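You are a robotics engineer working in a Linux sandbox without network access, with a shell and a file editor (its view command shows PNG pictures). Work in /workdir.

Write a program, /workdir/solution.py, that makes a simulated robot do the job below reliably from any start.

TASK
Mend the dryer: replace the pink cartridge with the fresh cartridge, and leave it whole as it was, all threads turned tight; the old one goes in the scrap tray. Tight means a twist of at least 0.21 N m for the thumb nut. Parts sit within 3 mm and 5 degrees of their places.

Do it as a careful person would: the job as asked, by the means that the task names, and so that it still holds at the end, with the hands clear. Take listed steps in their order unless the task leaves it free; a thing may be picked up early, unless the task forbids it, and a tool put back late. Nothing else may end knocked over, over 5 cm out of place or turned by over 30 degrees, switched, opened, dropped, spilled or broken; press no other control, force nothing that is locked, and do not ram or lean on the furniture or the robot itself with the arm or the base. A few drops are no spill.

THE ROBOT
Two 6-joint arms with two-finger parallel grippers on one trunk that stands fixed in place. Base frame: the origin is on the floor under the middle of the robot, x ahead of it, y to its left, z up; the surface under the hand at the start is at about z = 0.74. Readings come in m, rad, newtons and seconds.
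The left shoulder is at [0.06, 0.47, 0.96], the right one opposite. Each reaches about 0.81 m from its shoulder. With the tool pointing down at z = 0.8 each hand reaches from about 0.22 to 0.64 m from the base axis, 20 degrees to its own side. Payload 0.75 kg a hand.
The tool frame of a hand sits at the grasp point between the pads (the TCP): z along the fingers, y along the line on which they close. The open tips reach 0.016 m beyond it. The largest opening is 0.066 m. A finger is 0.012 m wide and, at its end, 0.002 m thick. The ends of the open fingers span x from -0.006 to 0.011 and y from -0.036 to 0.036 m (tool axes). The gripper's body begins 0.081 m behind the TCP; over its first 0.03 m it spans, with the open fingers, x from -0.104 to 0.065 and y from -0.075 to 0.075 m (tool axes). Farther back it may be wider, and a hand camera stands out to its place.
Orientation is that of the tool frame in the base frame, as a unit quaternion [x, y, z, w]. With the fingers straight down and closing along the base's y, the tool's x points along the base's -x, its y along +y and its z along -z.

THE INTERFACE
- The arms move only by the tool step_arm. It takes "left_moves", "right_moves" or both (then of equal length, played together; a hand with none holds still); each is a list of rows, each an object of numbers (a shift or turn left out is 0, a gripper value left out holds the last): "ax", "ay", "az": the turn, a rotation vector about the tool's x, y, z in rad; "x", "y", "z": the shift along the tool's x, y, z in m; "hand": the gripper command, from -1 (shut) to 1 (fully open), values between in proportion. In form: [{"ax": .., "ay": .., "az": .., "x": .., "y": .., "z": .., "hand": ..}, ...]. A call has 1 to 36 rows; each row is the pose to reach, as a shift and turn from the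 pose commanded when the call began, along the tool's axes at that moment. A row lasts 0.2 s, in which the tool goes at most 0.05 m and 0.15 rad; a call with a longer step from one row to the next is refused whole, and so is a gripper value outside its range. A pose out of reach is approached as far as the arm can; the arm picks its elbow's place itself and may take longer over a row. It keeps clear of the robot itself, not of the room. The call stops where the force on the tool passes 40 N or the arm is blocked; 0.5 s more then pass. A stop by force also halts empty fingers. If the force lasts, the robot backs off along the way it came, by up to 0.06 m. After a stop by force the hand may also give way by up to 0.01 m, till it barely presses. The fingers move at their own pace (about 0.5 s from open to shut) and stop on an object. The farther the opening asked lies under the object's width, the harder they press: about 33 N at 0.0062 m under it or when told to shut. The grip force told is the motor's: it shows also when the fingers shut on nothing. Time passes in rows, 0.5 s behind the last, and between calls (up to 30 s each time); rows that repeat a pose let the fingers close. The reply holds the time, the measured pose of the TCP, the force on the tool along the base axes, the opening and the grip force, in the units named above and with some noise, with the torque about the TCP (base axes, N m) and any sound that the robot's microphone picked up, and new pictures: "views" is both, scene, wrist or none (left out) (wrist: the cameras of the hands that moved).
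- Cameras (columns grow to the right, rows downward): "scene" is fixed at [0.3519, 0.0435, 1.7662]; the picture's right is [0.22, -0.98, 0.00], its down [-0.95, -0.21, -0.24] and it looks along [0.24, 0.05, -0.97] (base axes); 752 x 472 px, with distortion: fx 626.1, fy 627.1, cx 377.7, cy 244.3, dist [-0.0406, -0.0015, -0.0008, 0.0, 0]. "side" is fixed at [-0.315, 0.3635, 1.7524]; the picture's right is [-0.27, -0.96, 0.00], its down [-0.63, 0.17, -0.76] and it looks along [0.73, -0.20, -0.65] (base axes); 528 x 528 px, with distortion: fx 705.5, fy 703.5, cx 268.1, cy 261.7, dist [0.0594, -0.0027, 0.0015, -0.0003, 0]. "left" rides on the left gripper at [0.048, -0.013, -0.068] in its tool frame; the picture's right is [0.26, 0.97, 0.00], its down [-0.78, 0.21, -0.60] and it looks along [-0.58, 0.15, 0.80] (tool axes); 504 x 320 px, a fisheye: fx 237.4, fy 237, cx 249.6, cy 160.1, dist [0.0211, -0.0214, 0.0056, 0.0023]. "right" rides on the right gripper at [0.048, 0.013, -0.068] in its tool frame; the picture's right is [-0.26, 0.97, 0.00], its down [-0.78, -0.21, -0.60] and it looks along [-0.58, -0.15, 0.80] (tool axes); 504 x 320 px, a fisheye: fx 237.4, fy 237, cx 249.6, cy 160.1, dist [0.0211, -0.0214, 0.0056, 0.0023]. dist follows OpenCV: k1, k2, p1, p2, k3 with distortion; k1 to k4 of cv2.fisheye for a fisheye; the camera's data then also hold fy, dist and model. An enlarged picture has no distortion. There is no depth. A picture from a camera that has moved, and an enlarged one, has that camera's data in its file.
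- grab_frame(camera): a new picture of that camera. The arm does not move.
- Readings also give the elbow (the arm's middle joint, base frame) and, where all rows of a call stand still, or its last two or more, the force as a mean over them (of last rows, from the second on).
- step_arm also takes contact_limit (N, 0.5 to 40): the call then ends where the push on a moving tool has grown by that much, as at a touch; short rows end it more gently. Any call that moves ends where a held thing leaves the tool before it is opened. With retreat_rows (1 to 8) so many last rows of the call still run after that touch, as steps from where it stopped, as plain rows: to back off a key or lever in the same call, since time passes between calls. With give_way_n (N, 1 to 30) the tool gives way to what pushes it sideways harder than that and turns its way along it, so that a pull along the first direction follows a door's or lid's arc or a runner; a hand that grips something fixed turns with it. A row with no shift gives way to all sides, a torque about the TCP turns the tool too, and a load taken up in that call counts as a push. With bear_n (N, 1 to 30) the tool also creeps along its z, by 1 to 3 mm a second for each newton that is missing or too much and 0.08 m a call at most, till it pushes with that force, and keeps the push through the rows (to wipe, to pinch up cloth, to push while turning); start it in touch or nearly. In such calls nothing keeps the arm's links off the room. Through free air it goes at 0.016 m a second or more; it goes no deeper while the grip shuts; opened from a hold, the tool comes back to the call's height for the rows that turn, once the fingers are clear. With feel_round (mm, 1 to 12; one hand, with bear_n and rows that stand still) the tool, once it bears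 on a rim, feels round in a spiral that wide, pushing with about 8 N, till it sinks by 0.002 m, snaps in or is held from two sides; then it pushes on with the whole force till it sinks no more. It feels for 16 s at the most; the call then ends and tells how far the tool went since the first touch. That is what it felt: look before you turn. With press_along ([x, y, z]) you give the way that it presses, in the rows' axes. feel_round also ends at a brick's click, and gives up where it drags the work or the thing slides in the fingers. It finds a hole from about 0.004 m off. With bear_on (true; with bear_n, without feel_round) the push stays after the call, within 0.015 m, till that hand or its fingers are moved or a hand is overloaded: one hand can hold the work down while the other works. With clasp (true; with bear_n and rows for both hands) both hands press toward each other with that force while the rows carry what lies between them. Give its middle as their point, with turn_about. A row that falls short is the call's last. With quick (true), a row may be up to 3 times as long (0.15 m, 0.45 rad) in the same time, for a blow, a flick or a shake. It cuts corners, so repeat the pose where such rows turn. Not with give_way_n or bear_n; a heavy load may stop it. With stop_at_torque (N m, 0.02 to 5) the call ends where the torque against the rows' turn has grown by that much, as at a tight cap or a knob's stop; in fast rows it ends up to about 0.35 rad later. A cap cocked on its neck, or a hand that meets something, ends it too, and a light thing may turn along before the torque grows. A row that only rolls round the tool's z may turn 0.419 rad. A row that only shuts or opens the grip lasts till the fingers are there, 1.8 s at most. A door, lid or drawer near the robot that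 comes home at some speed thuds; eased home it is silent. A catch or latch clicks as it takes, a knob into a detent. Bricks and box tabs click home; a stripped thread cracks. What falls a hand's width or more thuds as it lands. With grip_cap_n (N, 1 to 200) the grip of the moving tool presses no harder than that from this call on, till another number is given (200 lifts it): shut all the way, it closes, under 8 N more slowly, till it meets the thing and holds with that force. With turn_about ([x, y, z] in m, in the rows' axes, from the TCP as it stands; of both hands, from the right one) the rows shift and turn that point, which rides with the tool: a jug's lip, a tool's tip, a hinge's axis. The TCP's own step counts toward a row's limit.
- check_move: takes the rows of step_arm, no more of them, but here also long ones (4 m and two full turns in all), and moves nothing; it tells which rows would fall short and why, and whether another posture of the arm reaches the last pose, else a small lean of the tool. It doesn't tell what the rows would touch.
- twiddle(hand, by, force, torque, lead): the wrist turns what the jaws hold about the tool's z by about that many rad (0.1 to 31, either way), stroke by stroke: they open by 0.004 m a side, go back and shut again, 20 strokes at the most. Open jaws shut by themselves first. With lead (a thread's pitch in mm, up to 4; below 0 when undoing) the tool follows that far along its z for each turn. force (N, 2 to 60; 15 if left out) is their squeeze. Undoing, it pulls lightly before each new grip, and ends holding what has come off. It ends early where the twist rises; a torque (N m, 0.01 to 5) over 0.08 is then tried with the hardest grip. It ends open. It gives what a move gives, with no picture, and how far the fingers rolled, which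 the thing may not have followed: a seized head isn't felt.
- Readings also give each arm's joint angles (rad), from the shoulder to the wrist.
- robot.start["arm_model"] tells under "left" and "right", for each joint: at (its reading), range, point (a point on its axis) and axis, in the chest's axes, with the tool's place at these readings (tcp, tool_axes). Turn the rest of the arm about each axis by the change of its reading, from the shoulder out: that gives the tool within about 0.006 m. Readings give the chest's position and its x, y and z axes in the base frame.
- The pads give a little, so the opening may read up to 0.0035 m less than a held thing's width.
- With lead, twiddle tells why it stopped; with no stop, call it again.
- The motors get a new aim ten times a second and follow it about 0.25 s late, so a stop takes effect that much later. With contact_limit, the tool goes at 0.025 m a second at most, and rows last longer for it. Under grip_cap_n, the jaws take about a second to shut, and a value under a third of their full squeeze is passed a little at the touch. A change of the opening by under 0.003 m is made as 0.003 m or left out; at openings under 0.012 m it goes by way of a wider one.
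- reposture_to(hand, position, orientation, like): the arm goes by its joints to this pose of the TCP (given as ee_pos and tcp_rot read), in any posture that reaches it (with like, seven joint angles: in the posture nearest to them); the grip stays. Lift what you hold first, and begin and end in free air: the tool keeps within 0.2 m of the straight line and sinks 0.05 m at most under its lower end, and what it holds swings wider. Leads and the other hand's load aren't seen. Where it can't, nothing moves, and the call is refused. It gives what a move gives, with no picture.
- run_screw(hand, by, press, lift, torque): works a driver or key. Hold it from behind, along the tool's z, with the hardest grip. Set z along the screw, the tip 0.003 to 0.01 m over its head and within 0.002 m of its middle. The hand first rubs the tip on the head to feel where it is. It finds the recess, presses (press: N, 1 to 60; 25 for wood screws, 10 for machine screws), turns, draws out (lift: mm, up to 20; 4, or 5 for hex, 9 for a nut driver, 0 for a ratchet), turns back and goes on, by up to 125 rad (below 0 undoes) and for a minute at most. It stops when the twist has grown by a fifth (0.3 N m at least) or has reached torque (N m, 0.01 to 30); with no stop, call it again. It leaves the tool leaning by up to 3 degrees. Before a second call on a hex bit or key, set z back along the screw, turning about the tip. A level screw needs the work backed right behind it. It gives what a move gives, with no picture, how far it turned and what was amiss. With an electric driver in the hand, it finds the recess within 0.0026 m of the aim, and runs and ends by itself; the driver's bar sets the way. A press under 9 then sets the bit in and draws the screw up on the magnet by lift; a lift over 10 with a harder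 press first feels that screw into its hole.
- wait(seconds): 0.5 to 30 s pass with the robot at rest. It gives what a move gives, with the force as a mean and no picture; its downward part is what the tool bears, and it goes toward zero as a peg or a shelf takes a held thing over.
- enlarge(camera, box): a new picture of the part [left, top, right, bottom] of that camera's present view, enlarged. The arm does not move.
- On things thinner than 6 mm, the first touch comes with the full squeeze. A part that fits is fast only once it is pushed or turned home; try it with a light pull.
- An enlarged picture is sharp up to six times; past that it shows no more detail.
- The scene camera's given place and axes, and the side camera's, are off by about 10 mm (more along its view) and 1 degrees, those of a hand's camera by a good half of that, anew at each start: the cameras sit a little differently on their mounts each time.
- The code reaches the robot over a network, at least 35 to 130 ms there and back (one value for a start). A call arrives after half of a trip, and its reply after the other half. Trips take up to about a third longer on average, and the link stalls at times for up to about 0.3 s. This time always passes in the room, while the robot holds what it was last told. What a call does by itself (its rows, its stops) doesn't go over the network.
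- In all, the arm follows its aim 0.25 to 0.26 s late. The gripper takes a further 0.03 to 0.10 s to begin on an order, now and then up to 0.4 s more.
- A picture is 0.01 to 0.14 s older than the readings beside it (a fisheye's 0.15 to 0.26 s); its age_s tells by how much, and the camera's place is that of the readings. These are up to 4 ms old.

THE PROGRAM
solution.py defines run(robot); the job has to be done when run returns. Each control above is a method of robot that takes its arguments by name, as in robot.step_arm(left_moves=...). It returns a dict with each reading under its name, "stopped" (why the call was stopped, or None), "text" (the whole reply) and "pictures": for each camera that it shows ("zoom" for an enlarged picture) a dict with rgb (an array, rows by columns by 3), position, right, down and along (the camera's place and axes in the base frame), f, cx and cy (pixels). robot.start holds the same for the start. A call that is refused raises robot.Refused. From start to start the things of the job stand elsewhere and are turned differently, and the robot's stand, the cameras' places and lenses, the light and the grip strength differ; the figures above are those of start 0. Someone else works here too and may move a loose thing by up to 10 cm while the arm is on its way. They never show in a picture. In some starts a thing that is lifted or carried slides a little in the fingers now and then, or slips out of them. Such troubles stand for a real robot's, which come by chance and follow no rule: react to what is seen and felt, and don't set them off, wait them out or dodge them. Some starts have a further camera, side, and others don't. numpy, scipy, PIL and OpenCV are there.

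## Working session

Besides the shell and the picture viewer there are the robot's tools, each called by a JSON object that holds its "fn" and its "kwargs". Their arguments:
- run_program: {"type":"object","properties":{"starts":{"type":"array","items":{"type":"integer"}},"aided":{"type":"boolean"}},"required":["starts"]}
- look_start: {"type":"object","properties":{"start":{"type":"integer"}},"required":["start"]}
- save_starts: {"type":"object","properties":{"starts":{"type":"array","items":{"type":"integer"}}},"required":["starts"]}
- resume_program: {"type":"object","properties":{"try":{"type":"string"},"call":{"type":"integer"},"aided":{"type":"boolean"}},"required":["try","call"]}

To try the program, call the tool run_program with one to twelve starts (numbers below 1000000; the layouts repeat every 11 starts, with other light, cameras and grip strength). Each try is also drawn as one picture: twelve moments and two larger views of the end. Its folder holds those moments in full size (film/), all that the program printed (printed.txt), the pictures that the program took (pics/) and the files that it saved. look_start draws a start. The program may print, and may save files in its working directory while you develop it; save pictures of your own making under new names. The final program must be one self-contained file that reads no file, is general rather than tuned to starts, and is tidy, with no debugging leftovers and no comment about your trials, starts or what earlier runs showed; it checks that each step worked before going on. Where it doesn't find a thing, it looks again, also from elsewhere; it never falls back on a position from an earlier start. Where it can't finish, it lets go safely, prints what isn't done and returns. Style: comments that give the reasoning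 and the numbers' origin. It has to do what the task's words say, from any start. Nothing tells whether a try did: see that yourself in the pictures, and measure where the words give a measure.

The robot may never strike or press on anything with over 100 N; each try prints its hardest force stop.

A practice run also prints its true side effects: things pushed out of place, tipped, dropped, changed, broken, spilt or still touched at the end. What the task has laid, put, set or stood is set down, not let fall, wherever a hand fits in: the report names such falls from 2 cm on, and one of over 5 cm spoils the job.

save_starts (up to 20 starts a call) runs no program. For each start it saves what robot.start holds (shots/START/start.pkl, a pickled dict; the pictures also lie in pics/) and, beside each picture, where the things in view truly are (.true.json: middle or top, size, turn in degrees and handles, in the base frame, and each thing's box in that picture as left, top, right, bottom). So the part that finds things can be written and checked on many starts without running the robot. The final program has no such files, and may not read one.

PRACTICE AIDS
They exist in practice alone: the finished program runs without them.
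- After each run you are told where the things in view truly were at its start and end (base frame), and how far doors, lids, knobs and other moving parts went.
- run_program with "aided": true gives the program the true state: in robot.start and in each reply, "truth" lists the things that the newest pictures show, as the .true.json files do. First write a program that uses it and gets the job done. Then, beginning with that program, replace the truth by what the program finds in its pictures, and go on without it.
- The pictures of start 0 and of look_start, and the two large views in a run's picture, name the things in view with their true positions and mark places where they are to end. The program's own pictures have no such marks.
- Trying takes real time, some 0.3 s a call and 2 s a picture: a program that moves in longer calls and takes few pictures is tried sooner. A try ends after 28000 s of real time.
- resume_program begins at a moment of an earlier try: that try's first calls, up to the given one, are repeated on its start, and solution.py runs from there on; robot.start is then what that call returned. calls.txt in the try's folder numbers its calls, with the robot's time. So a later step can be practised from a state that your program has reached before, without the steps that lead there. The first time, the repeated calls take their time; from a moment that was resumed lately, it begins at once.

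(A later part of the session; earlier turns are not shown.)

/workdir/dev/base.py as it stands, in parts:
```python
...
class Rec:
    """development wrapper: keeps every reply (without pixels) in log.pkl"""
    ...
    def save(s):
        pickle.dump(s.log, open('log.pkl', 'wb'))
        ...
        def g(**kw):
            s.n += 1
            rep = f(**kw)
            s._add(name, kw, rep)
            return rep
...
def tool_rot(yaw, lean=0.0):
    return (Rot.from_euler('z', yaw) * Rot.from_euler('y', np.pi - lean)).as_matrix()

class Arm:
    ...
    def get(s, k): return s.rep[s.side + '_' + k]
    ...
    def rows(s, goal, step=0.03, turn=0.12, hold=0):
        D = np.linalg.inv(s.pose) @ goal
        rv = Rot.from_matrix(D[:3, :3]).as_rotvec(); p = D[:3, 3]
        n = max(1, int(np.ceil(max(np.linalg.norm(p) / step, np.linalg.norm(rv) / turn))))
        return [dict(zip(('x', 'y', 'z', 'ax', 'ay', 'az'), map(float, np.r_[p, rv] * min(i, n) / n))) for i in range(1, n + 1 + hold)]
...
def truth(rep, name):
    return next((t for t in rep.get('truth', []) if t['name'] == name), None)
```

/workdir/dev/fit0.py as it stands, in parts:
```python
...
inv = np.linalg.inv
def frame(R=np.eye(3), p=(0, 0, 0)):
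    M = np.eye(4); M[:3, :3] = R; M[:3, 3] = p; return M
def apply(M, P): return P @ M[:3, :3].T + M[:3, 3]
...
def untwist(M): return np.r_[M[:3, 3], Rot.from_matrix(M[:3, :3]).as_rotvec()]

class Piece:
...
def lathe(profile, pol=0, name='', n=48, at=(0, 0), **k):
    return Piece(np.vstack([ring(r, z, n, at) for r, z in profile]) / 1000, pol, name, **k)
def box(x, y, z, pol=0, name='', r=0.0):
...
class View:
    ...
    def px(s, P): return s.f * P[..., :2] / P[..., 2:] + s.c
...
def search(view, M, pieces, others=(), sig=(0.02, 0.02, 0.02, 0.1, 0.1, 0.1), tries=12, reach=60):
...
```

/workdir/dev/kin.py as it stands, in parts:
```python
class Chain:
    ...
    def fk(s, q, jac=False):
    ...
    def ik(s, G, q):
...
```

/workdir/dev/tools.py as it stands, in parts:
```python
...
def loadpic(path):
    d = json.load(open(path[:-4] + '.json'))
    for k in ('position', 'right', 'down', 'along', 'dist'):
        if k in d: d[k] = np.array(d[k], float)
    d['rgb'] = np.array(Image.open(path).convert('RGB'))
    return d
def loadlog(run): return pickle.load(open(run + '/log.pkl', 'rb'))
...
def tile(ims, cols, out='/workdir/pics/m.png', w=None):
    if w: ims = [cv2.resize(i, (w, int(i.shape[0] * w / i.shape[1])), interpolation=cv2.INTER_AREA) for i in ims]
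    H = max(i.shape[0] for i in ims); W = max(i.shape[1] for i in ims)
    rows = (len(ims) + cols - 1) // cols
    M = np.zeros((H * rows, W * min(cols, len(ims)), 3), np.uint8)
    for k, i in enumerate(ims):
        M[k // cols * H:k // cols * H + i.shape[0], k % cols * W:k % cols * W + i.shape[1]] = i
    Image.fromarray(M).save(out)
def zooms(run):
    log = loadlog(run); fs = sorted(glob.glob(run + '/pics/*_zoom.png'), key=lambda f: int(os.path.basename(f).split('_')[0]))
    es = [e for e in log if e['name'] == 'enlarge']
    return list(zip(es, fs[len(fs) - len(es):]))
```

```bash
cd /workdir; cat > dev/hand0.py <<'EOF'
KEYS = ('x', 'y', 'z', 'ax', 'ay', 'az')
UP = np.array([0, 0, 1.])
BAND = np.array([3.5, 9, 4, 2.5, 3.5, 4]) / 1000
def fingers(gap):
    out = []
    for sg in (1, -1):
        P = np.array([(10.3, 0, 16), (0.3, 0, 16), (10.3, 1.6, 16), (0.3, 1.6, 16), (15.3, 2.7, -10), (-8.8, 2.7, -10), (15.3, 13.3, -10), (-8.8, 13.3, -10)]) / 1000
        P[:, 1] = sg * (P[:, 1] + gap / 2); pc = Piece(P, 1, 'finger'); pc.cut[4:] = True; out.append(pc)
    return out
def finger_solids(gap):
    out = []
    for sg in (1, -1):
        P = np.array([(10.3, 0, 16), (0.3, 0, 16), (10.3, 1.6, 16), (0.3, 1.6, 16), (23, 6, -50), (-23, 6, -50), (23, 32, -50), (-23, 32, -50)]) / 1000
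        P[:, 1] = sg * (P[:, 1] + gap / 2); out.append(Piece(P, 1, 'finger'))
    return out

class Hand:
    def __init__(s, robot, side):
        s.robot = robot; s.side = side; s.chain = Chain(robot.start, side)
        s.take(robot.start); s.qc = s.q.copy()
        s.eye = inv(s.read) @ View(robot.start['pictures'][side]).T
        s.tilt = np.eye(3); s.shift = np.zeros(3)
    def take(s, rep):
        s.rep = rep; g = lambda k: rep[s.side + '_' + k]
        s.read = frame(Rot.from_quat(g('tcp_rot')).as_matrix(), g('ee_pos'))
        s.q = s.chain.ik(s.read, np.array(g('joint angles'))[s.chain.used])
        s.gap = g('finger_gap'); s.force = np.array(g('ft_force'))
    @property
    def pose(s): return frame(s.tilt @ s.read[:3, :3], s.read[:3, 3] + s.shift)
    def as_read(s, G): return frame(s.tilt.T @ G[:3, :3], G[:3, 3] - s.shift)
    def fix(s, G): s.tilt = G[:3, :3] @ s.read[:3, :3].T; s.shift = G[:3, 3] - s.read[:3, 3]
    def play(s, qs, free=True, hold=1, dead=0.0005, **kw):
        C = inv(s.chain.fk(s.qc)); at = s.q.copy(); qc = s.qc.copy(); rows = []
        for q in qs:
            go = np.abs(q - at) > dead
            qc = np.where(go, q + np.sign(q - at) * BAND, qc); at = np.where(go, q, at)
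            rows.append(dict(zip(KEYS, map(float, untwist(C @ s.chain.fk(qc))))))
        s.take(s.robot.step_arm(**{s.side + '_moves': rows + rows[-1:] * hold}, **kw))
        s.qc = s.q + np.clip(qc - s.q, -BAND, BAND) if free or s.rep['stopped'] else qc
    def line(s, G, step=0.025, turn=0.1, **kw):
        A = s.pose; rv = Rot.from_matrix(G[:3, :3] @ A[:3, :3].T).as_rotvec(); d = G[:3, 3] - A[:3, 3]
        n = max(1, int(np.ceil(max(np.linalg.norm(d) / step, np.linalg.norm(rv) / turn)))); q = s.q; qs = []
        for t in np.arange(1, n + 1) / n:
            q = s.chain.ik(s.as_read(frame(Rot.from_rotvec(rv * t).as_matrix() @ A[:3, :3], A[:3, 3] + d * t)), q); qs.append(q)
        for i in range(0, n, 34): s.play(qs[i:i + 34], **kw)
    def off(s, G): return np.r_[(s.pose - G)[:3, 3] * 1000, np.degrees(Rot.from_matrix(s.pose[:3, :3] @ G[:3, :3].T).as_rotvec())]
    def settle(s, G, tol=0.8, n=6):
        for k in range(n):
            e = s.off(G)
            if np.hypot(*e[:2]) < tol and abs(e[2]) < 1.5 and np.hypot(*e[3:5]) < 0.5: break
            s.play([s.chain.ik(s.as_read(G), s.q)], dead=0.001)
        print('  settle', k, s.off(G).round(1))
    def grip(s, gap, **kw):
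        s.take(s.robot.step_arm(**{s.side + '_moves': [dict(hand=float(np.clip(gap / 0.033 - 1, -1, 1)))]}, **kw))
    def look(s, box=(130, 0, 370, 160)):
        return View(s.robot.enlarge(camera=s.side, box=list(box))['pictures']['zoom'])
    def calibrate(s):
        v = s.look((125, 20, 375, 270))
        M, info = search(v, inv(s.eye), fingers(s.gap), sig=(.006, .006, .006, .004, .004, .004), reach=60, tries=6)
        print('eye', (inv(M) - s.eye)[:3, 3] * 1000, info['score']); s.eye = inv(M)
EOF
cat > dev/e5.py <<'EOF'
import sys
def run(robot):
    robot = Rec(robot); sys.stdout = open('out.txt', 'w')
    try: main(robot)
    finally: robot.save(); sys.stdout.flush()
BASE = [box((-45,45),(-45,45),(0,24),1,'base',2), box((45,67),(-11,11),(0,3),0,'tab'), box((-67,-45),(-11,11),(0,3),0,'tab')]
FULL = BASE + [lathe([(28,24),(28,114)],0,'jacket',edge=False), lathe([(29,114),(29,122)],0,'lid'), lathe([(15.65,136),(15.65,152)],1,'nut')]
def main(robot):
    np.set_printoptions(precision=3)
    L = Hand(robot, 'left'); R = Hand(robot, 'right')
    c = np.array(truth(robot.start, 'thumb nut')['centre']); c[2] = 0.74
    W = frame(Rot.from_euler('z', -45, degrees=True).as_matrix(), c)
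    yaw = np.arctan2(c[1] - 0.47, c[0] - 0.06); u = np.array([np.cos(yaw), np.sin(yaw), 0]); v = np.cross(UP, u)
    at = lambda h, back=0, side=0: frame(tool_rot(yaw), c + h * UP - back * u + side * v)
    def tr(tag):
        L.take(robot.step_arm(left_moves=[dict(x=0.)], views='both'))
        print(tag, 'pose', L.pose[:3, 3], 'gap', L.gap, L.rep['left_gripper_force'], L.force, [(t['name'][:6], t['centre'], t['tilt']) for t in L.rep['truth'] if t['name'] in ('thumb nut', 'dryer lid', 'clear jacket', 'pink cartridge')])
    def shots(tag):
        robot.tag = tag; L.look()
        P = View(robot.start['pictures']['side']); q = P.px(apply(inv(P.T), L.pose[:3, 3] - 0.04 * UP))
        robot.enlarge(camera='side', box=[int(q[0] - 50), int(q[1] - 50), int(q[0] + 50), int(q[1] + 50)])
    L.line(at(0.23, 0.08)); L.calibrate()
    L.line(at(0.21, 0.02))
    for k in range(2):
        L.grip(0.066); V = L.look(); M, info = search(V, inv(L.pose @ L.eye) @ W, FULL, [(inv(L.eye), finger_solids(L.gap))], tries=6, sig=(.01,.01,.01,.05,.05,.05))
        L.fix(W @ inv(M) @ inv(L.eye)); print('fix', L.shift * 1000, np.degrees(Rot.from_matrix(L.tilt).as_rotvec()), info['score'])
        L.line(at(0.19)); L.settle(at(0.19))
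    L.grip(0.046); L.line(at(0.155), step=0.008); L.settle(at(0.155)); shots('nut'); tr('around')
    for k in range(4):
        L.take(robot.twiddle(hand='left', by=-31, lead=-1.0, force=20)); L.qc = L.q.copy()
        print([l for l in L.rep['text'].split('\n') if not l.startswith(('left_', 'right_', 'chest'))]); tr('twiddled')
        if L.gap < 0.033: break
    shots('nut off')
    for name, h, w, spot in (('nut', 0.155, 0, (0.12, 0.06)), ('lid', 0.141, 0.045, (0.14, -0.02)), ('jacket', 0.105, 0.066, (0.2, 0.08)), ('pink', 0.098, 0.06, (0.23, -0.05))):
        foot = dict(nut=0.136, lid=0.108, jacket=0.024, pink=0.031)[name]
        if name != 'nut':
            L.line(at(0.2, *spot0)); L.line(at(0.2, 0.05)); L.grip(w); robot.tag = 'before ' + name; L.look(); L.line(at(0.19)); L.settle(at(0.19)); L.look()
            L.line(at(h), step=0.008); L.settle(at(h)); L.grip(0); tr('gripped ' + name)
        top = 0.158 + h - foot
        L.line(at(top), step=0.008); tr('lifted'); shots('held ' + name)
        L.line(at(top, 0.04)); L.look(); L.line(at(top, *spot)); L.line(at(h - foot + 0.01, *spot)); L.line(at(h - foot - 0.003, *spot), step=0.003); tr('down')
        L.grip(0.066); L.line(at(h - foot + 0.04, *spot), step=0.01); shots('stands ' + name); spot0 = spot
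    L.line(at(0.2, *spot0))
    for b in (0.1, 0.05, 0.0):
        L.line(at(0.18, b)); L.grip(0.066); shots('bare')
EOF
cat dev/base.py dev/fit0.py dev/kin.py dev/hand0.py dev/e5.py > solution.py
```

```text
(no output)
```

{"fn": "run_program", "kwargs": {"starts": [0], "aided": true}}

```text
start 0: the program ran to its end; ended at 212 s after 141 calls; force stops 3, the hardest at 43 N; side effects: none; picture: runs/007_start0/film.png
truly, at the start (base frame, m): fresh cartridge middle [0.66, 0.149, 0.777], turned 43.0 degrees; clear jacket middle [0.556, 0.229, 0.809], turned -45.0 degrees; dryer lid middle [0.556, 0.229, 0.862], turned -45.0 degrees; thumb nut middle [0.556, 0.229, 0.884], turned -45.0 degrees; pink cartridge middle [0.556, 0.229, 0.808], turned -45.0 degrees; gel tray top [0.602, -0.074, 0.744], turned -33.0 degrees; leaflet middle [0.773, 0.352, 0.873], turned -54.0 degrees; safety goggles middle [0.45, 0.731, 0.777], turned -30.0 degrees
truly, at the end (base frame, m): fresh cartridge middle [0.66, 0.149, 0.777], turned 43.0 degrees; clear jacket middle [0.556, 0.229, 0.809], turned -45.0 degrees; dryer lid middle [0.556, 0.229, 0.862], turned -45.0 degrees; thumb nut middle [0.556, 0.229, 0.884], turned -83.0 degrees; pink cartridge middle [0.556, 0.229, 0.808], turned -45.0 degrees; gel tray top [0.602, -0.074, 0.744], turned -33.0 degrees; leaflet middle [0.773, 0.352, 0.873], turned -54.0 degrees; scrap tray middle [0.602, -0.074, 0.757], turned -33.0 degrees
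```

```bash
cd /workdir; cat $(ls -d runs/* | tail -1)/out.txt | tr -s ' '
```

```text
eye [-3.29 2.331 6.343] 0.8345271378081403
fix [-0.988 -5.068 2.222] [ 1.155 -4.414 -0.274] 0.6047396011579993
 settle 3 [-0.1 0.1 0. -0. 0.1 -0.3]
fix [ 1.953 -4.905 -0.961] [ 1.325 -3.681 -0.261] 0.66144642528406
 settle 1 [ 0.3 0.1 -0.6 0.2 -0.4 0.1]
 settle 4 [ 0.8 -0. 1.3 0.1 -0.2 0. ]
around pose [0.557 0.229 0.896] gap 0.046 0.2 [10.8 -5. 0.5] [('clear ', [0.556, 0.229, 0.809], 0), ('dryer ', [0.556, 0.229, 0.862], 0), ('thumb ', [0.556, 0.229, 0.884], 0), ('pink c', [0.556, 0.229, 0.808], 0)]
['clock: 75.2', 'fingers rolled: -2.234', 'strokes: 6', 'stopped: the arm has no room for the strokes']
twiddled pose [0.559 0.228 0.894] gap 0.0302 32.1 [ 2.7 -3.1 -0.2] [('clear ', [0.556, 0.229, 0.809], 0), ('dryer ', [0.556, 0.229, 0.862], 0), ('thumb ', [0.556, 0.229, 0.884], 0), ('pink c', [0.556, 0.229, 0.808], 0)]
lifted pose [0.554 0.23 0.894] gap 0.0302 32.3 [ 10.8 -5.7 -18.2] [('clear ', [0.556, 0.229, 0.809], 0), ('dryer ', [0.556, 0.229, 0.862], 0), ('thumb ', [0.556, 0.229, 0.884], 0), ('pink c', [0.556, 0.229, 0.808], 0)]
down pose [0.475 0.335 0.757] gap 0.0 26.4 [ 1.2 -0.7 2.6] [('clear ', [0.556, 0.229, 0.809], 0), ('dryer ', [0.556, 0.229, 0.862], 0), ('thumb ', [0.556, 0.229, 0.884], 0), ('pink c', [0.556, 0.229, 0.808], 0)]
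 settle 5 [-0.7 0.5 -1.3 0.2 0.1 -0.1]
 settle 5 [-0.3 0.7 4.7 0.2 0.1 0. ]
gripped lid pose [0.556 0.229 0.886] gap 0.0295 32.4 [-11.4 6.2 -0.5] [('clear ', [0.556, 0.229, 0.809], 0), ('dryer ', [0.556, 0.229, 0.862], 0), ('thumb ', [0.556, 0.229, 0.884], 0), ('pink c', [0.556, 0.229, 0.808], 0)]
lifted pose [0.556 0.229 0.886] gap 0.0295 33.4 [12.5 -6.1 3.5] [('clear ', [0.556, 0.229, 0.809], 0), ('dryer ', [0.556, 0.229, 0.862], 0), ('thumb ', [0.556, 0.229, 0.884], 0), ('pink c', [0.556, 0.229, 0.808], 0)]
down pose [0.419 0.274 0.766] gap 0.0 24.4 [1.8 0.2 3.2] [('clear ', [0.556, 0.229, 0.809], 0), ('dryer ', [0.556, 0.229, 0.862], 0), ('thumb ', [0.556, 0.229, 0.884], 0), ('pink c', [0.556, 0.229, 0.808], 0)]
 settle 4 [ 0.7 -0. -0.4 -0.1 -0.1 -0.1]
 settle 1 [-0.4 0.4 -1.3 -0.1 -0.1 -0.3]
gripped jacket pose [0.555 0.23 0.843] gap 0.0542 33.0 [0.9 0.1 5.9] [('clear ', [0.556, 0.229, 0.809], 0), ('dryer ', [0.556, 0.229, 0.862], 0), ('thumb ', [0.556, 0.229, 0.884], 0), ('pink c', [0.556, 0.229, 0.808], 0)]
lifted pose [0.548 0.233 0.91 ] gap 0.0 24.6 [-4.7 2.3 0.7] [('clear ', [0.556, 0.229, 0.809], 0), ('dryer ', [0.556, 0.229, 0.862], 0), ('thumb ', [0.556, 0.229, 0.884], 0), ('pink c', [0.556, 0.229, 0.808], 0)]
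down pose [0.411 0.389 0.816] gap 0.0 24.6 [0.9 0.2 2.9] [('clear ', [0.556, 0.229, 0.809], 0), ('dryer ', [0.556, 0.229, 0.862], 0), ('thumb ', [0.556, 0.229, 0.884], 0), ('pink c', [0.556, 0.229, 0.808], 0)]
 settle 1 [-0.1 -0.3 -0.1 0.1 0.1 -0. ]
 settle 1 [ 0.4 -0.2 -0.7 0.1 0. 0.1]
gripped pink pose [0.556 0.229 0.837] gap 0.0542 32.6 [-2.9 0. -0.2] [('clear ', [0.556, 0.229, 0.809], 0), ('dryer ', [0.556, 0.229, 0.862], 0), ('thumb ', [0.556, 0.229, 0.884], 0), ('pink c', [0.556, 0.229, 0.808], 0)]
lifted pose [0.543 0.235 0.909] gap 0.0 16.8 [ 7.8 -4. 9.2] [('clear ', [0.556, 0.229, 0.809], 0), ('dryer ', [0.556, 0.229, 0.862], 0), ('thumb ', [0.556, 0.229, 0.884], 0), ('pink c', [0.556, 0.229, 0.808], 0)]
down pose [0.327 0.285 0.804] gap 0.0 17.2 [1. 0.2 3.5] [('clear ', [0.556, 0.229, 0.809], 0), ('dryer ', [0.556, 0.229, 0.862], 0), ('thumb ', [0.556, 0.229, 0.884], 0), ('pink c', [0.556, 0.229, 0.808], 0)]
```

```bash
cd /workdir; python3 -c "
import sys; sys.path.insert(0,'dev')
from tools import *
log=loadlog('runs/007_start0')
for e in log:
    if e['name']=='twiddle':
        print(log[e['n']-1]['rep']['text'].split('right_ee')[0]); print(e['n'],e['rep']['text'])
    if e['rep'].get('stopped'): print(e['n'],e['rep']['stopped'])
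"; head -30 runs/007_start0/calls.txt | tr '\n' ';'
```

```text
clock: 22.9
left_ee_pos: [0.5547, 0.2339, 0.8973]
left_tcp_rot: [0.223, 0.974, -0.017, -0.027]
left_ft_force: [10.8, -5.0, 0.5]
left_mean force: [11.47, -5.16, 0.8]
left_ft_torque: [-0.01, 0.09, 0.04]
left_finger_gap: 0.046
left_gripper_force: 0.2
left_joint angles: [0.429, 0.812, 0.0, 0.848, 0.045, 1.531, -0.023]
left_elbow: [0.295, 0.362, 1.1231]

23 clock: 75.2
left_ee_pos: [0.557, 0.2331, 0.8946]
left_tcp_rot: [0.968, -0.251, -0.02, 0.023]
left_ft_force: [-4.7, 1.2, -0.6]
left_ft_torque: [0.14, -0.3, -0.03]
left_finger_gap: 0.0305
left_gripper_force: 18.0
left_joint angles: [0.426, 0.81, 0.0, 0.86, 0.052, 1.503, 3.056]
left_elbow: [0.2949, 0.3629, 1.1239]
right_ee_pos: [0.2824, -0.0607, 1.0912]
right_tcp_rot: [-0.004, 1.0, -0.009, -0.005]
right_ft_force: [0.1, 0.9, 0.7]
right_ft_torque: [-0.03, -0.02, -0.01]
right_finger_gap: 0.066
right_gripper_force: 0.0
right_joint angles: [1.073, 0.443, 0.0, 0.838, 0.0, 1.881, 1.063]
right_elbow: [0.147, -0.31, 1.2051]
chest position: [0.0001, 0.0001, 0.9601]
chest axes: [[1.0, 0.0, 0.0], [0.0, 1.0, 0.0], [0.0, 0.0, 1.0]]
fingers rolled: -2.234
strokes: 6
stopped: the arm has no room for the strokes
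23 the arm has no room for the strokes
31 stopped in row 2 (left hand): the force on the tool passed its limit at 40 N (the readings are from after the stop); the commanded pose is now the measured one
62 stopped in row 7 (left hand): the force on the tool passed its limit at 43 N (the readings are from after the stop); the commanded pose is now the measured one
66 stopped in row 3 (left hand): the force on the tool passed its limit at 40 N (the readings are from after the stop); the commanded pose is now the measured one
68 stopped in row 4 (left hand): the held thing left the tool; the commanded pose is now the measured one
90 stopped in row 12 (left hand): the held thing left the tool; the commanded pose is now the measured one
115 stopped in row 15 (left hand): the held thing left the tool; the commanded pose is now the measured one
1 2.3 s step_arm;2 2.4 s enlarge;3 4.6 s step_arm;4 5.4 s step_arm;5 5.6 s enlarge;6 7.6 s step_arm;7 8.6 s step_arm;8 9.7 s step_arm;9 10.7 s step_arm;10 11.6 s step_arm;11 11.7 s enlarge;12 13.5 s step_arm;13 14.6 s step_arm;14 15.6 s step_arm;15 17.5 s step_arm;16 18.5 s step_arm;17 19.6 s step_arm;18 20.6 s step_arm;19 21.7 s step_arm;20 21.8 s enlarge;21 22.0 s enlarge;22 22.9 s step_arm;23 75.2 s twiddle;24 76.0 s step_arm;25 76.4 s enlarge;26 76.6 s enlarge;27 83.7 s step_arm;28 84.5 s step_arm;29 84.7 s enlarge;30 84.9 s enlarge;
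```

View /workdir/runs/007_start0/film.png

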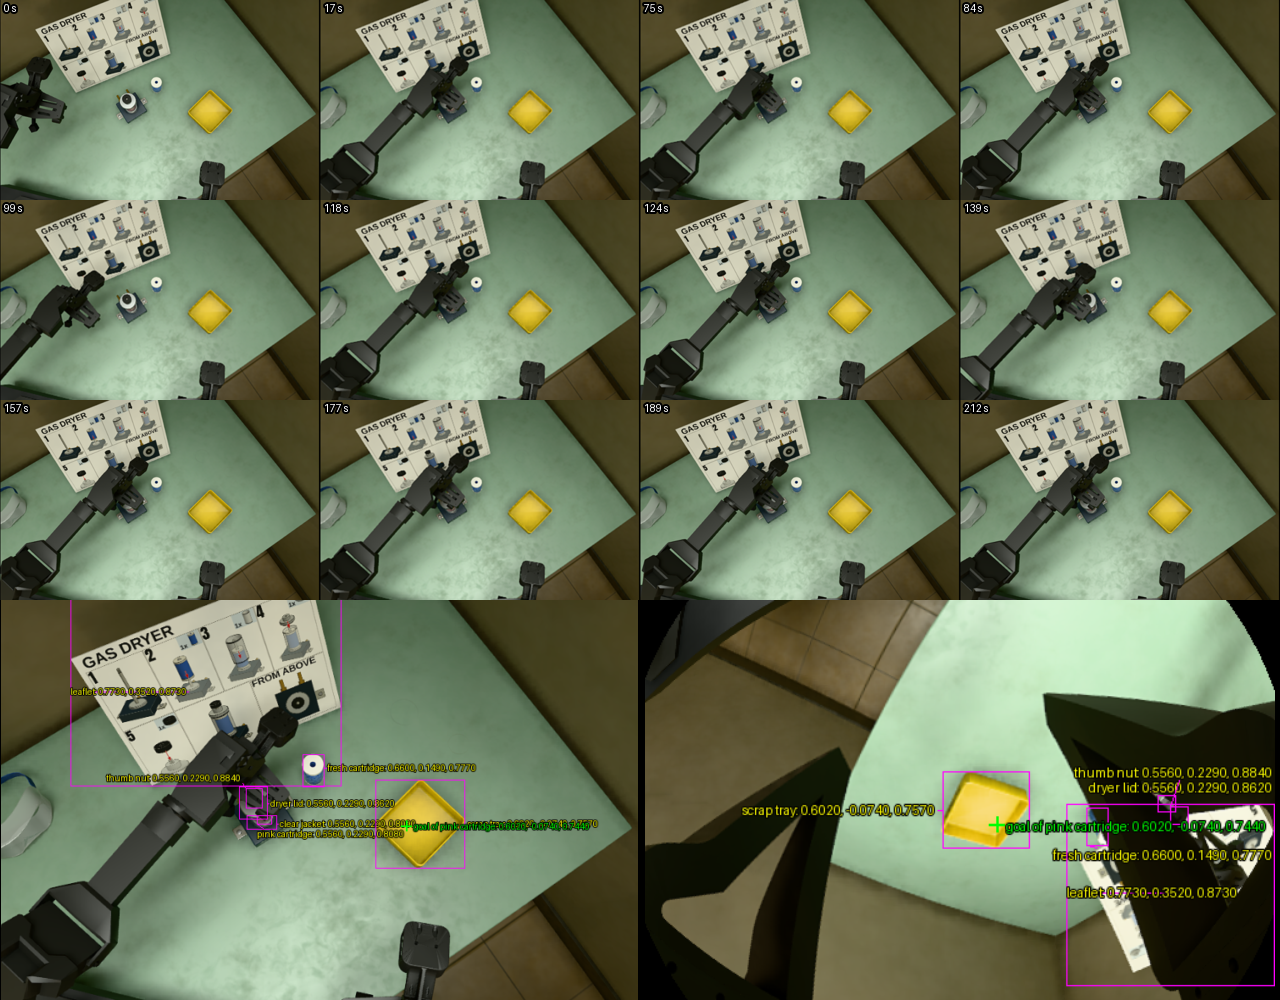

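```bash
cd /workdir; python3 - <<'EOF'
s=open('dev/e5.py').read()
a=s.index("    for k in range(4):\n        L.take(robot.twiddle"); b=s.index("    shots('nut off')")
s=s[:a]+'''    def roll(a, step=0.4, **kw):
        n = int(np.ceil(abs(a) / step))
        L.take(robot.step_arm(left_moves=[dict(az=a * i / n) for i in range(1, n + 1)], **kw))
        L.qc[5] += a * SG; L.qc = L.q + np.clip(L.qc - L.q, -BAND, BAND)
    SG = np.sign(L.chain.fk(L.q, True)[1][3:, 5] @ L.read[:3, 2])
    def nutz(): return truth(L.rep, 'thumb nut')
    h = 0.155; free = False
    for k in range(20):
        roll(1.6 - L.q[5] * SG)
        G = at(h); G[:3, :3] = G[:3, :3] @ Rot.from_euler('z', 1.6).as_matrix(); L.settle(G)
        L.grip(0); p0 = L.pose[:3, 3]
        if k == 0:
            for j in range(12):
                roll(-0.03); print('   j7', L.q[5], 'tq', L.rep['left_ft_torque'], 'gap', L.gap, L.rep['left_gripper_force'])
        roll(-1.6 - L.q[5] * SG, views='wrist'); p1 = L.pose[:3, 3]
        print(k, 'gap', L.gap, 'grip at', (p0 - c) * 1000, 'after', (p1 - c) * 1000, L.rep['left_ft_torque'], L.force, nutz()['centre'], nutz()['yaw'], L.rep['stopped'])
        L.line(frame(L.pose[:3, :3], p1 + 0.004 * UP), free=False); rise = L.pose[2, 3] - p1[2]; print('    pull', rise * 1000, L.force)
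        if rise > 0.0028: break
        L.line(frame(L.pose[:3, :3], p1)); L.grip(0.042); h += 0.0005
    L.line(frame(L.pose[:3, :3], L.pose[:3, 3] + 0.012 * UP), step=0.003, contact_limit=20); tr('off?')
    if L.rep['stopped'] or nutz()['centre'][2] < 0.897: return
'''+s[b:]
open('dev/e6.py','w').write(s)
EOF
cat dev/base.py dev/fit0.py dev/kin.py dev/hand0.py dev/e6.py > solution.py
```

```text
(no output)
```

{"fn": "run_program", "kwargs": {"starts": [0], "aided": true}}

```text
start 0: the program ran to its end; ended at 233 s after 180 calls; force stops 1, the hardest at 40 N; side effects: dryer nut on the floor; picture: runs/008_start0/film.png
truly, at the start (base frame, m): fresh cartridge middle [0.66, 0.149, 0.777], turned 43.0 degrees; clear jacket middle [0.556, 0.229, 0.809], turned -45.0 degrees; dryer lid middle [0.556, 0.229, 0.862], turned -45.0 degrees; thumb nut middle [0.556, 0.229, 0.884], turned -45.0 degrees; pink cartridge middle [0.556, 0.229, 0.808], turned -45.0 degrees; gel tray top [0.602, -0.074, 0.744], turned -33.0 degrees; leaflet middle [0.773, 0.352, 0.873], turned -54.0 degrees; safety goggles middle [0.45, 0.731, 0.777], turned -30.0 degrees
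truly, at the end (base frame, m): fresh cartridge middle [0.66, 0.149, 0.777], turned 43.0 degrees; clear jacket middle [0.556, 0.229, 0.809], turned -45.0 degrees; dryer lid middle [0.556, 0.229, 0.862], turned -45.0 degrees; thumb nut middle [0.991, 0.331, 0.016], turned -4.0 degrees; pink cartridge middle [0.556, 0.229, 0.808], turned -45.0 degrees; gel tray top [0.602, -0.074, 0.744], turned -33.0 degrees; leaflet middle [0.773, 0.352, 0.873], turned -54.0 degrees; scrap tray middle [0.602, -0.074, 0.757], turned -33.0 degrees
```

```bash
cd /workdir; cat $(ls -d runs/* | tail -1)/out.txt | tr -s ' ' | sed "s/('clear ', /J/; s/('dryer ', /L/; s/('thumb ', /N/; s/('pink c', /P/" | tail -n +7
```

```text
around pose [0.555 0.229 0.894] gap 0.046 0.1 [-7.9 3.8 0.6] [J[0.556, 0.229, 0.809], 0), L[0.556, 0.229, 0.862], 0), N[0.556, 0.229, 0.884], 0), P[0.556, 0.229, 0.808], 0)]
 settle 5 [-1. 0.2 1.3 0.2 0.5 0.3]
 j7 -1.610953545140067 tq [0.0, -0.04, -0.24] gap 0.03 32.7
 j7 -1.580777905099674 tq [0.02, -0.03, -0.2] gap 0.03 33.2
 j7 -1.5505593293036177 tq [0.01, 0.02, -0.22] gap 0.03 33.1
 j7 -1.5187042577766017 tq [0.01, -0.03, -0.19] gap 0.03 33.2
 j7 -1.4888282798494026 tq [-0.04, -0.26, -0.21] gap 0.03 33.0
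 j7 -1.459815171762811 tq [-0.05, -0.25, -0.19] gap 0.03 33.1
 j7 -1.4295953101351564 tq [-0.05, -0.25, -0.16] gap 0.03 32.9
 j7 -1.3993880706068649 tq [-0.12, -0.52, -0.19] gap 0.03 33.1
 j7 -1.369517612552901 tq [-0.08, -0.43, -0.19] gap 0.03 32.5
 j7 -1.3354911138352916 tq [0.01, -0.29, -0.16] gap 0.03 32.8
 j7 -1.3040834245308652 tq [0.01, -0.27, -0.19] gap 0.03 33.3
 j7 -1.2759597529441646 tq [-0.02, -0.38, -0.14] gap 0.03 33.0
0 gap 0.03 grip at [ 1.737 -0.848 156.094] after [ 1.737 -0.748 156.494] [0.19, 0.22, -0.11] [ 6.6 -3.5 5.1] [0.556, 0.229, 0.885] 140.0 None
 pull 0.19999999999997797 [ -8.4 3.7 -12.8]
 settle 5 [ 0. 0.1 -0. 0.2 -0.1 -0.1]
1 gap 0.03 grip at [ 1.737 -0.948 155.294] after [ 1.837 -0.848 155.594] [0.3, 0.28, -0.15] [12.3 -4.5 5.8] [0.556, 0.229, 0.885] -37.0 None
 pull 0.09999999999998899 [ 7.5 -4.9 -8.2]
 settle 0 [-0.6 -0. -0. 0.2 0.1 1.9]
2 gap 0.03 grip at [ 1.537 -1.248 155.894] after [ 2.137 -0.848 156.494] [0.14, -0.05, -0.12] [-8.5 4.7 0.1] [0.556, 0.229, 0.886] 144.0 None
 pull 0.09999999999998899 [11.8 -5.5 -2.1]
 settle 5 [-0.1 0.1 1.4 -0.1 -0.1 0.1]
3 gap 0.03 grip at [ 1.637 -0.848 157.794] after [ 1.737 -1.148 158.094] [0.31, 0.13, -0.15] [ 5.9 -3.8 3.2] [0.556, 0.229, 0.886] -35.0 None
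 pull 0.19999999999997797 [ -7.3 2.2 -13.7]
 settle 5 [ 1.4 -1.1 2.7 -0.3 -0.4 0.1]
4 gap 0.0305 grip at [ 1.637 -0.948 159.194] after [ 1.737 -0.648 159.494] [0.29, 0.22, -0.14] [10.3 -4.3 -0.4] [0.556, 0.229, 0.887] 149.0 None
 pull 0.19999999999997797 [ -5.4 2.3 -11.3]
 settle 2 [-0.7 -0. 1.5 0. -0. -0.3]
5 gap 0.0307 grip at [ 1.737 -1.148 158.594] after [ 2.037 -0.648 158.994] [0.17, -0.06, -0.09] [-0.9 0.5 3.5] [0.556, 0.229, 0.888] -27.0 None
 pull 0.39999999999995595 [-11. 5.3 -12.1]
 settle 1 [ 0.3 0.4 0.3 -0.1 -0.1 -0.4]
6 gap 0.0307 grip at [ 1.837 -0.248 157.794] after [ 1.537 -1.348 158.494] [0.15, -0.08, -0.1] [-8.5 4.2 -0.7] [0.556, 0.229, 0.888] 157.0 None
 pull -0.09999999999998899 [ 6.2 -2.3 -6.9]
 settle 3 [ 0.1 -0.2 -0.7 0.2 -0.1 -0.1]
7 gap 0.0305 grip at [ 1.737 -0.748 157.494] after [ 1.537 -1.048 158.194] [0.08, 0.25, -0.13] [ 7.1 -4.6 0. ] [0.556, 0.229, 0.889] -17.0 None
 pull 0.09999999999998899 [-6. 1.5 -9.1]
 settle 1 [ 0.2 -0.3 0.4 -0.2 -0.2 -0.6]
8 gap 0.03 grip at [ 1.637 -0.948 159.494] after [ 1.537 -1.248 160.394] [-0.09, -0.31, -0.1] [-9.9 3.1 0.1] [0.556, 0.229, 0.89] 169.0 None
 pull 0.19999999999997797 [-10.9 5.7 -12.2]
 settle 2 [-0.5 0.7 -0.8 0. 0.1 -0.4]
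9 gap 0.03 grip at [ 1.637 -0.548 158.294] after [ 1.437 -1.448 158.994] [0.32, 0.38, -0.14] [ 7.6 -4. -1.7] [0.556, 0.229, 0.89] -7.0 None
 pull 0.19999999999997797 [ -9.9 3.9 -11.1]
 settle 0 [-0.7 0.1 0.5 0.1 -0.1 2. ]
10 gap 0.03 grip at [ 0.837 -1.648 160.394] after [ 1.837 -0.348 160.794] [0.14, -0.22, -0.14] [-0.4 0.4 -3.2] [0.556, 0.229, 0.891] 172.0 None
 pull 0.0 [-0.6 1.1 -7.8]
 settle 3 [-0.6 0.5 -0.8 0.3 -0. -0. ]
11 gap 0.03 grip at [ 1.737 -0.948 158.794] after [ 1.637 -0.548 159.294] [0.02, 0.14, -0.12] [12.7 -6.8 6.4] [0.556, 0.229, 0.891] -5.0 None
 pull 2.6000000000000467 [-5. 1.8 -3. ]
 settle 1 [ 0.1 0.3 0.5 0.1 0. -0.3]
12 gap 0.0305 grip at [ 1.137 -1.148 162.294] after [ -0.363 -0.848 164.494] [-0.02, -0.07, -0.09] [ 6.4 -2.8 -0.1] [0.554, 0.228, 0.894] 178.0 None
 pull 2.0999999999999908 [ 1.5 0.3 -4.4]
 settle 5 [ 0.6 -0.2 -0. -0. -0.2 -0.1]
13 gap 0.0 grip at [ 0.037 -0.648 163.294] after [ -0.163 -0.448 163.394] [-0.03, 0.03, -0.08] [ 4.9 -2. -1. ] [0.991, 0.331, 0.016] -4.0 None
 pull 2.0000000000000018 [-1.1 1.3 -4.9]
 settle 5 [ 2.1 -0.9 4.4 -0.1 -0.5 0.4]
14 gap 0.0 grip at [ 1.237 -0.248 164.294] after [ -0.363 -0.248 162.794] [-0.07, 0.08, -0.07] [ 0.7 1.2 -1.7] [0.991, 0.331, 0.016] -4.0 None
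 pull 0.200000000000089 [ 4.8 -2.8 -2.4]
 settle 0 [-0.4 0.4 -0.6 0.4 0.2 1.9]
15 gap 0.0 grip at [ 0.337 -0.448 162.494] after [ 0.737 -1.048 162.194] [0.04, 0.11, -0.09] [ 4.7 -2.1 5.4] [0.991, 0.331, 0.016] -4.0 None
 pull 2.8000000000000247 [ 3.2 -2. -1.7]
off? pose [0.554 0.229 0.914] gap 0.0 23.1 [-3. 1.7 -2.8] [J[0.556, 0.229, 0.809], 0), L[0.556, 0.229, 0.862], 0), N[0.991, 0.331, 0.016], 90), P[0.556, 0.229, 0.808], 0)]
```

```bash
cd /workdir; python3 - <<'EOF'
s=open('dev/e6.py').read()
s=s.replace("if k == 0:\n            for j in range(12)","if k < 0:\n            for j in range(12)")
s=s.replace("roll(1.6 -","roll(2.5 -").replace("from_euler('z', 1.6)","from_euler('z', 2.5)").replace("roll(-1.6 -","roll(-2.5 -").replace("h += 0.0005","h += 0.001")
s=s.replace("p1 + 0.004 * UP","p1 + 0.006 * UP").replace("rise > 0.0028","rise > 0.0015").replace(", views='wrist'); p1","); p1")
s=s.replace("L.line(frame(L.pose[:3, :3], L.pose[:3, 3] + 0.012 * UP), step=0.003, contact_limit=20); tr('off?')","L.line(frame(L.pose[:3, :3], L.pose[:3, 3] + 0.012 * UP), step=0.003); roll(-L.q[5] * SG); tr('off?')")
s=s.replace("top = 0.158 + h - foot","top = 0.153 + h - foot").replace("L.line(at(0.2, *spot0)); L.line(at(0.2, 0.05))","L.line(at(0.2, *spot0)); L.line(at(0.2, 0.05))")
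open('dev/e6.py','w').write(s)
EOF
cat dev/base.py dev/fit0.py dev/kin.py dev/hand0.py dev/e6.py > solution.py
```

```text
(no output)
```

{"fn": "run_program", "kwargs": {"starts": [0], "aided": true}}

```text
start 0: the program ran to its end; ended at 286 s after 226 calls; force stops 0; side effects: none; picture: runs/009_start0/film.png
truly, at the start (base frame, m): fresh cartridge middle [0.66, 0.149, 0.777], turned 43.0 degrees; clear jacket middle [0.556, 0.229, 0.809], turned -45.0 degrees; dryer lid middle [0.556, 0.229, 0.862], turned -45.0 degrees; thumb nut middle [0.556, 0.229, 0.884], turned -45.0 degrees; pink cartridge middle [0.556, 0.229, 0.808], turned -45.0 degrees; gel tray top [0.602, -0.074, 0.744], turned -33.0 degrees; leaflet middle [0.773, 0.352, 0.873], turned -54.0 degrees; safety goggles middle [0.45, 0.731, 0.777], turned -30.0 degrees
truly, at the end (base frame, m): fresh cartridge middle [0.66, 0.149, 0.777], turned 43.0 degrees; clear jacket middle [0.414, 0.392, 0.785], turned -46.0 degrees; dryer lid middle [0.422, 0.275, 0.754], turned -48.0 degrees; thumb nut middle [0.471, 0.339, 0.748], turned -72.0 degrees; pink cartridge middle [0.343, 0.276, 0.777], turned -45.0 degrees; gel tray top [0.602, -0.074, 0.744], turned -33.0 degrees; leaflet middle [0.773, 0.352, 0.873], turned -54.0 degrees; scrap tray middle [0.602, -0.074, 0.757], turned -33.0 degrees
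```

```bash
cd /workdir; cat $(ls -d runs/* | tail -1)/out.txt | tr -s ' ' | sed "s/('clear ', /J/; s/('dryer ', /L/; s/('thumb ', /N/; s/('pink c', /P/" | tail -n +7 | grep -v settle | tail -20
```

```text
4 gap 0.0305 grip at [ -1.01 -1.494 156.418] after [ 0.09 1.106 157.418] [0.02, -0.08, -0.13] [-1.3 1.4 2.4] [0.556, 0.229, 0.889] -55.0 None
 pull 0.09999999999998899 [-1.7 0.9 -8. ]
5 gap 0.0302 grip at [ 0.09 -1.294 161.418] after [ 0.99 0.306 162.218] [0.12, -0.3, -0.12] [ 2. -1.6 6. ] [0.556, 0.229, 0.89] -134.0 None
 pull 0.19999999999997797 [-2.8 1.8 -7. ]
6 gap 0.0307 grip at [ -0.51 -1.294 161.718] after [ 0.59 0.706 162.718] [0.12, -0.36, -0.13] [-3.9 1.5 0.8] [0.556, 0.229, 0.891] 153.0 None
 pull 0.40000000000006697 [-13.7 6.9 -15.3]
7 gap 0.0302 grip at [ -1.61 -1.594 161.918] after [ 0.09 1.706 162.518] [0.16, 0.12, -0.07] [1.7 0.3 1. ] [0.557, 0.229, 0.892] 76.0 None
 pull 4.1999999999999815 [ 2.6 -2.1 -2.4]
off? pose [0.556 0.23 0.92 ] gap 0.03 33.4 [ 7.4 -3.7 0.1] [J[0.556, 0.229, 0.809], 0), L[0.556, 0.229, 0.862], 0), N[0.552, 0.232, 0.909], 2), P[0.556, 0.229, 0.808], 0)]
lifted pose [0.558 0.229 0.912] gap 0.03 33.1 [14.6 -6.5 1.5] [J[0.556, 0.229, 0.809], 0), L[0.556, 0.229, 0.862], 0), N[0.554, 0.231, 0.901], 1), P[0.556, 0.229, 0.808], 0)]
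down pose [0.475 0.336 0.76 ] gap 0.03 33.1 [-8.8 3.3 12.6] [J[0.556, 0.229, 0.809], 0), L[0.556, 0.229, 0.862], 0), N[0.471, 0.339, 0.748], 1), P[0.556, 0.229, 0.808], 0)]
gripped lid pose [0.557 0.229 0.881] gap 0.0253 33.0 [14.4 -6.7 0.8] [J[0.556, 0.229, 0.809], 0), L[0.556, 0.229, 0.862], 0), N[0.471, 0.339, 0.748], 0), P[0.556, 0.229, 0.808], 0)]
lifted pose [0.554 0.23 0.924] gap 0.0253 33.0 [ 5.9 -2.6 -3.9] [J[0.556, 0.229, 0.809], 0), L[0.554, 0.23, 0.904], 0), N[0.471, 0.339, 0.748], 0), P[0.556, 0.229, 0.808], 0)]
down pose [0.422 0.271 0.773] gap 0.0253 33.1 [-0.5 0.7 10.4] [J[0.556, 0.229, 0.809], 0), L[0.421, 0.271, 0.754], 0), N[0.471, 0.339, 0.748], 0), P[0.556, 0.229, 0.808], 0)]
gripped jacket pose [0.555 0.229 0.844] gap 0.0542 32.9 [-3.3 1.3 2.9] [J[0.556, 0.229, 0.809], 0), L[0.422, 0.275, 0.754], 0), N[0.471, 0.339, 0.748], 0), P[0.556, 0.229, 0.808], 0)]
lifted pose [0.554 0.23 0.97 ] gap 0.0542 33.2 [-14.6 7. -4.7] [J[0.556, 0.229, 0.935], 2), L[0.422, 0.275, 0.754], 0), N[0.471, 0.339, 0.748], 0), P[0.556, 0.229, 0.808], 0)]
down pose [0.412 0.39 0.82 ] gap 0.0542 32.9 [-2.5 0.7 8.4] [J[0.413, 0.392, 0.785], 1), L[0.422, 0.275, 0.754], 0), N[0.471, 0.339, 0.748], 0), P[0.556, 0.229, 0.808], 0)]
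gripped pink pose [0.555 0.23 0.836] gap 0.0385 32.6 [-7.4 3.7 2.9] [J[0.414, 0.392, 0.785], 0), L[0.422, 0.275, 0.754], 0), N[0.471, 0.339, 0.748], 0), P[0.556, 0.229, 0.809], 0)]
lifted pose [0.553 0.23 0.953] gap 0.0382 31.7 [-13.3 6.5 -4.2] [J[0.414, 0.392, 0.785], 0), L[0.422, 0.275, 0.754], 0), N[0.471, 0.339, 0.748], 0), P[0.556, 0.229, 0.925], 0)]
down pose [0.33 0.285 0.807] gap 0.038 31.3 [0.2 1.7 9.4] [J[0.414, 0.392, 0.785], 0), L[0.422, 0.275, 0.754], 0), N[0.471, 0.339, 0.748], 0), P[0.334, 0.281, 0.78], 11)]
```

```bash
cd /workdir; python3 -c "
import sys; sys.path.insert(0,'dev')
from tools import *
z=zooms('runs/009_start0')
print([(i,e['tag'],e['kw']['camera'][0]) for i,(e,f) in enumerate(z)])
tile([loadpic(f)['rgb'] for e,f in z if e['kw']['camera']=='side' and e['tag'] in ('held nut','held lid','held jacket','held pink','stands lid','bare')][:6],3)
"
```

```text
[(0, '', 'l'), (1, '', 'l'), (2, '', 'l'), (3, 'nut', 'l'), (4, 'nut', 's'), (5, 'nut off', 'l'), (6, 'nut off', 's'), (7, 'held nut', 'l'), (8, 'held nut', 's'), (9, 'held nut', 'l'), (10, 'stands nut', 'l'), (11, 'stands nut', 's'), (12, 'before lid', 'l'), (13, 'before lid', 'l'), (14, 'held lid', 'l'), (15, 'held lid', 's'), (16, 'held lid', 'l'), (17, 'stands lid', 'l'), (18, 'stands lid', 's'), (19, 'before jacket', 'l'), (20, 'before jacket', 'l'), (21, 'held jacket', 'l'), (22, 'held jacket', 's'), (23, 'held jacket', 'l'), (24, 'stands jacket', 'l'), (25, 'stands jacket', 's'), (26, 'before pink', 'l'), (27, 'before pink', 'l'), (28, 'held pink', 'l'), (29, 'held pink', 's'), (30, 'held pink', 'l'), (31, 'stands pink', 'l'), (32, 'stands pink', 's'), (33, 'bare', 'l'), (34, 'bare', 's'), (35, 'bare', 'l'), (36, 'bare', 's'), (37, 'bare', 'l'), (38, 'bare', 's')]
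```

View /workdir/pics/m.png

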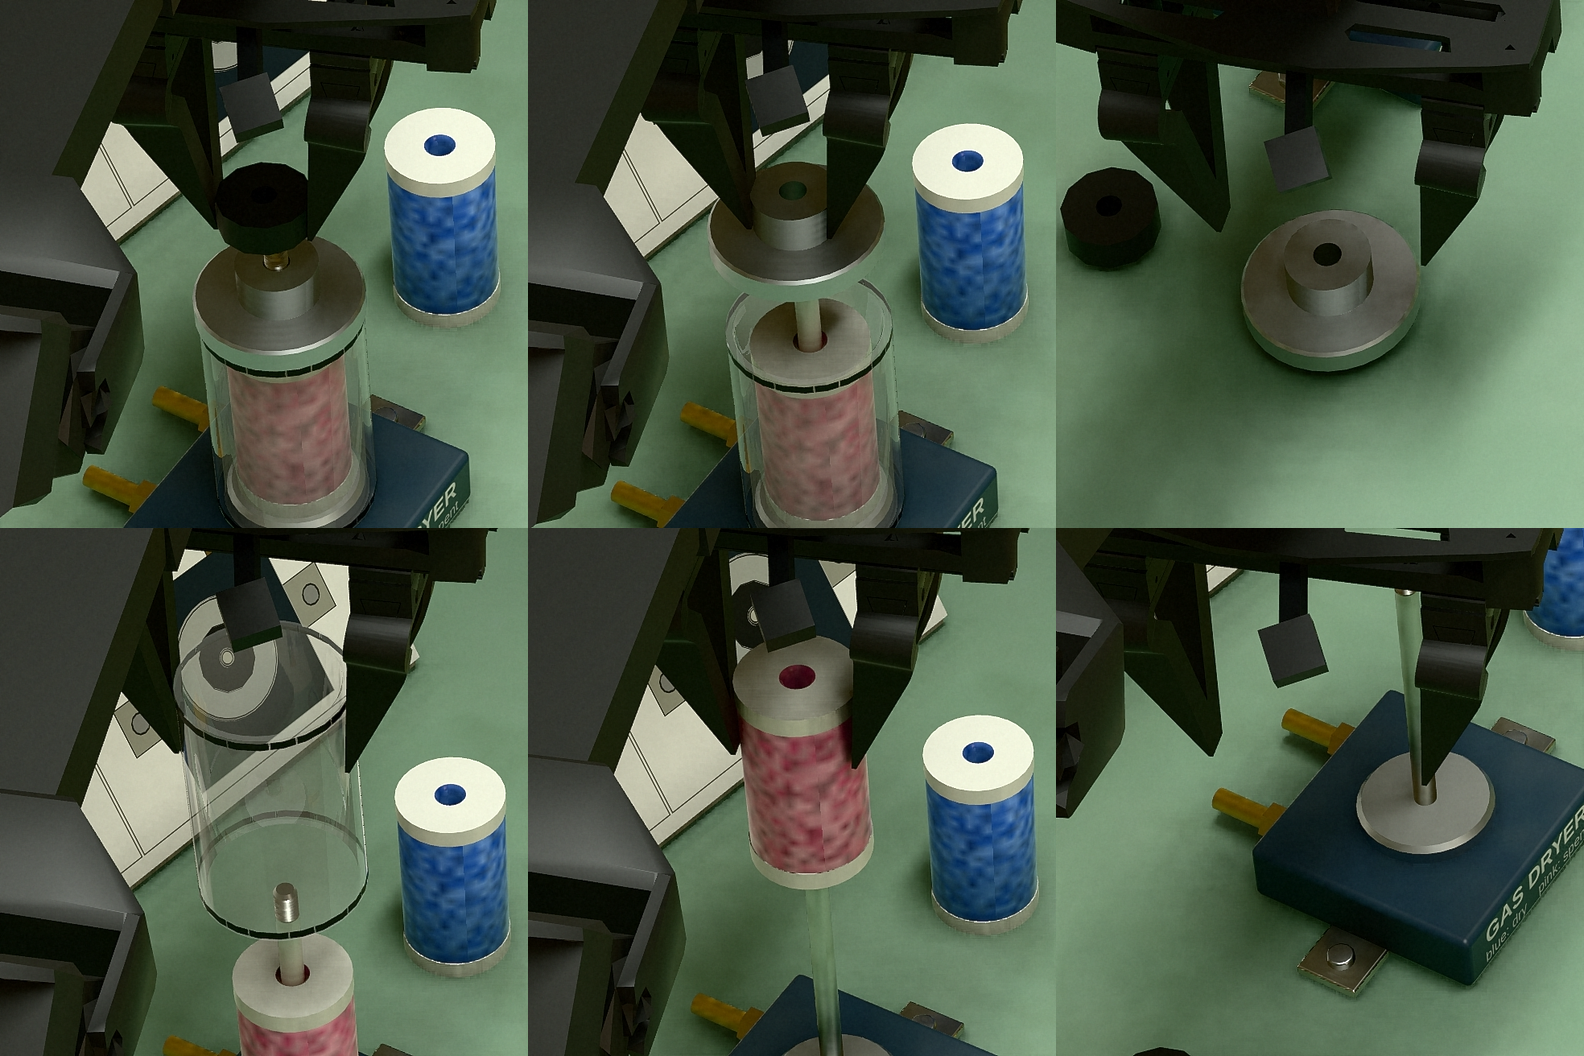

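```bash
cd /workdir; python3 -c "
import sys; sys.path.insert(0,'dev')
from tools import *
z=zooms('runs/009_start0')
tile([loadpic(z[i][1])['rgb'] for i in (7,9,14,16,21,23,28,30,17,24,35,37)],4,w=450)
"
```

```text
(no output)
```

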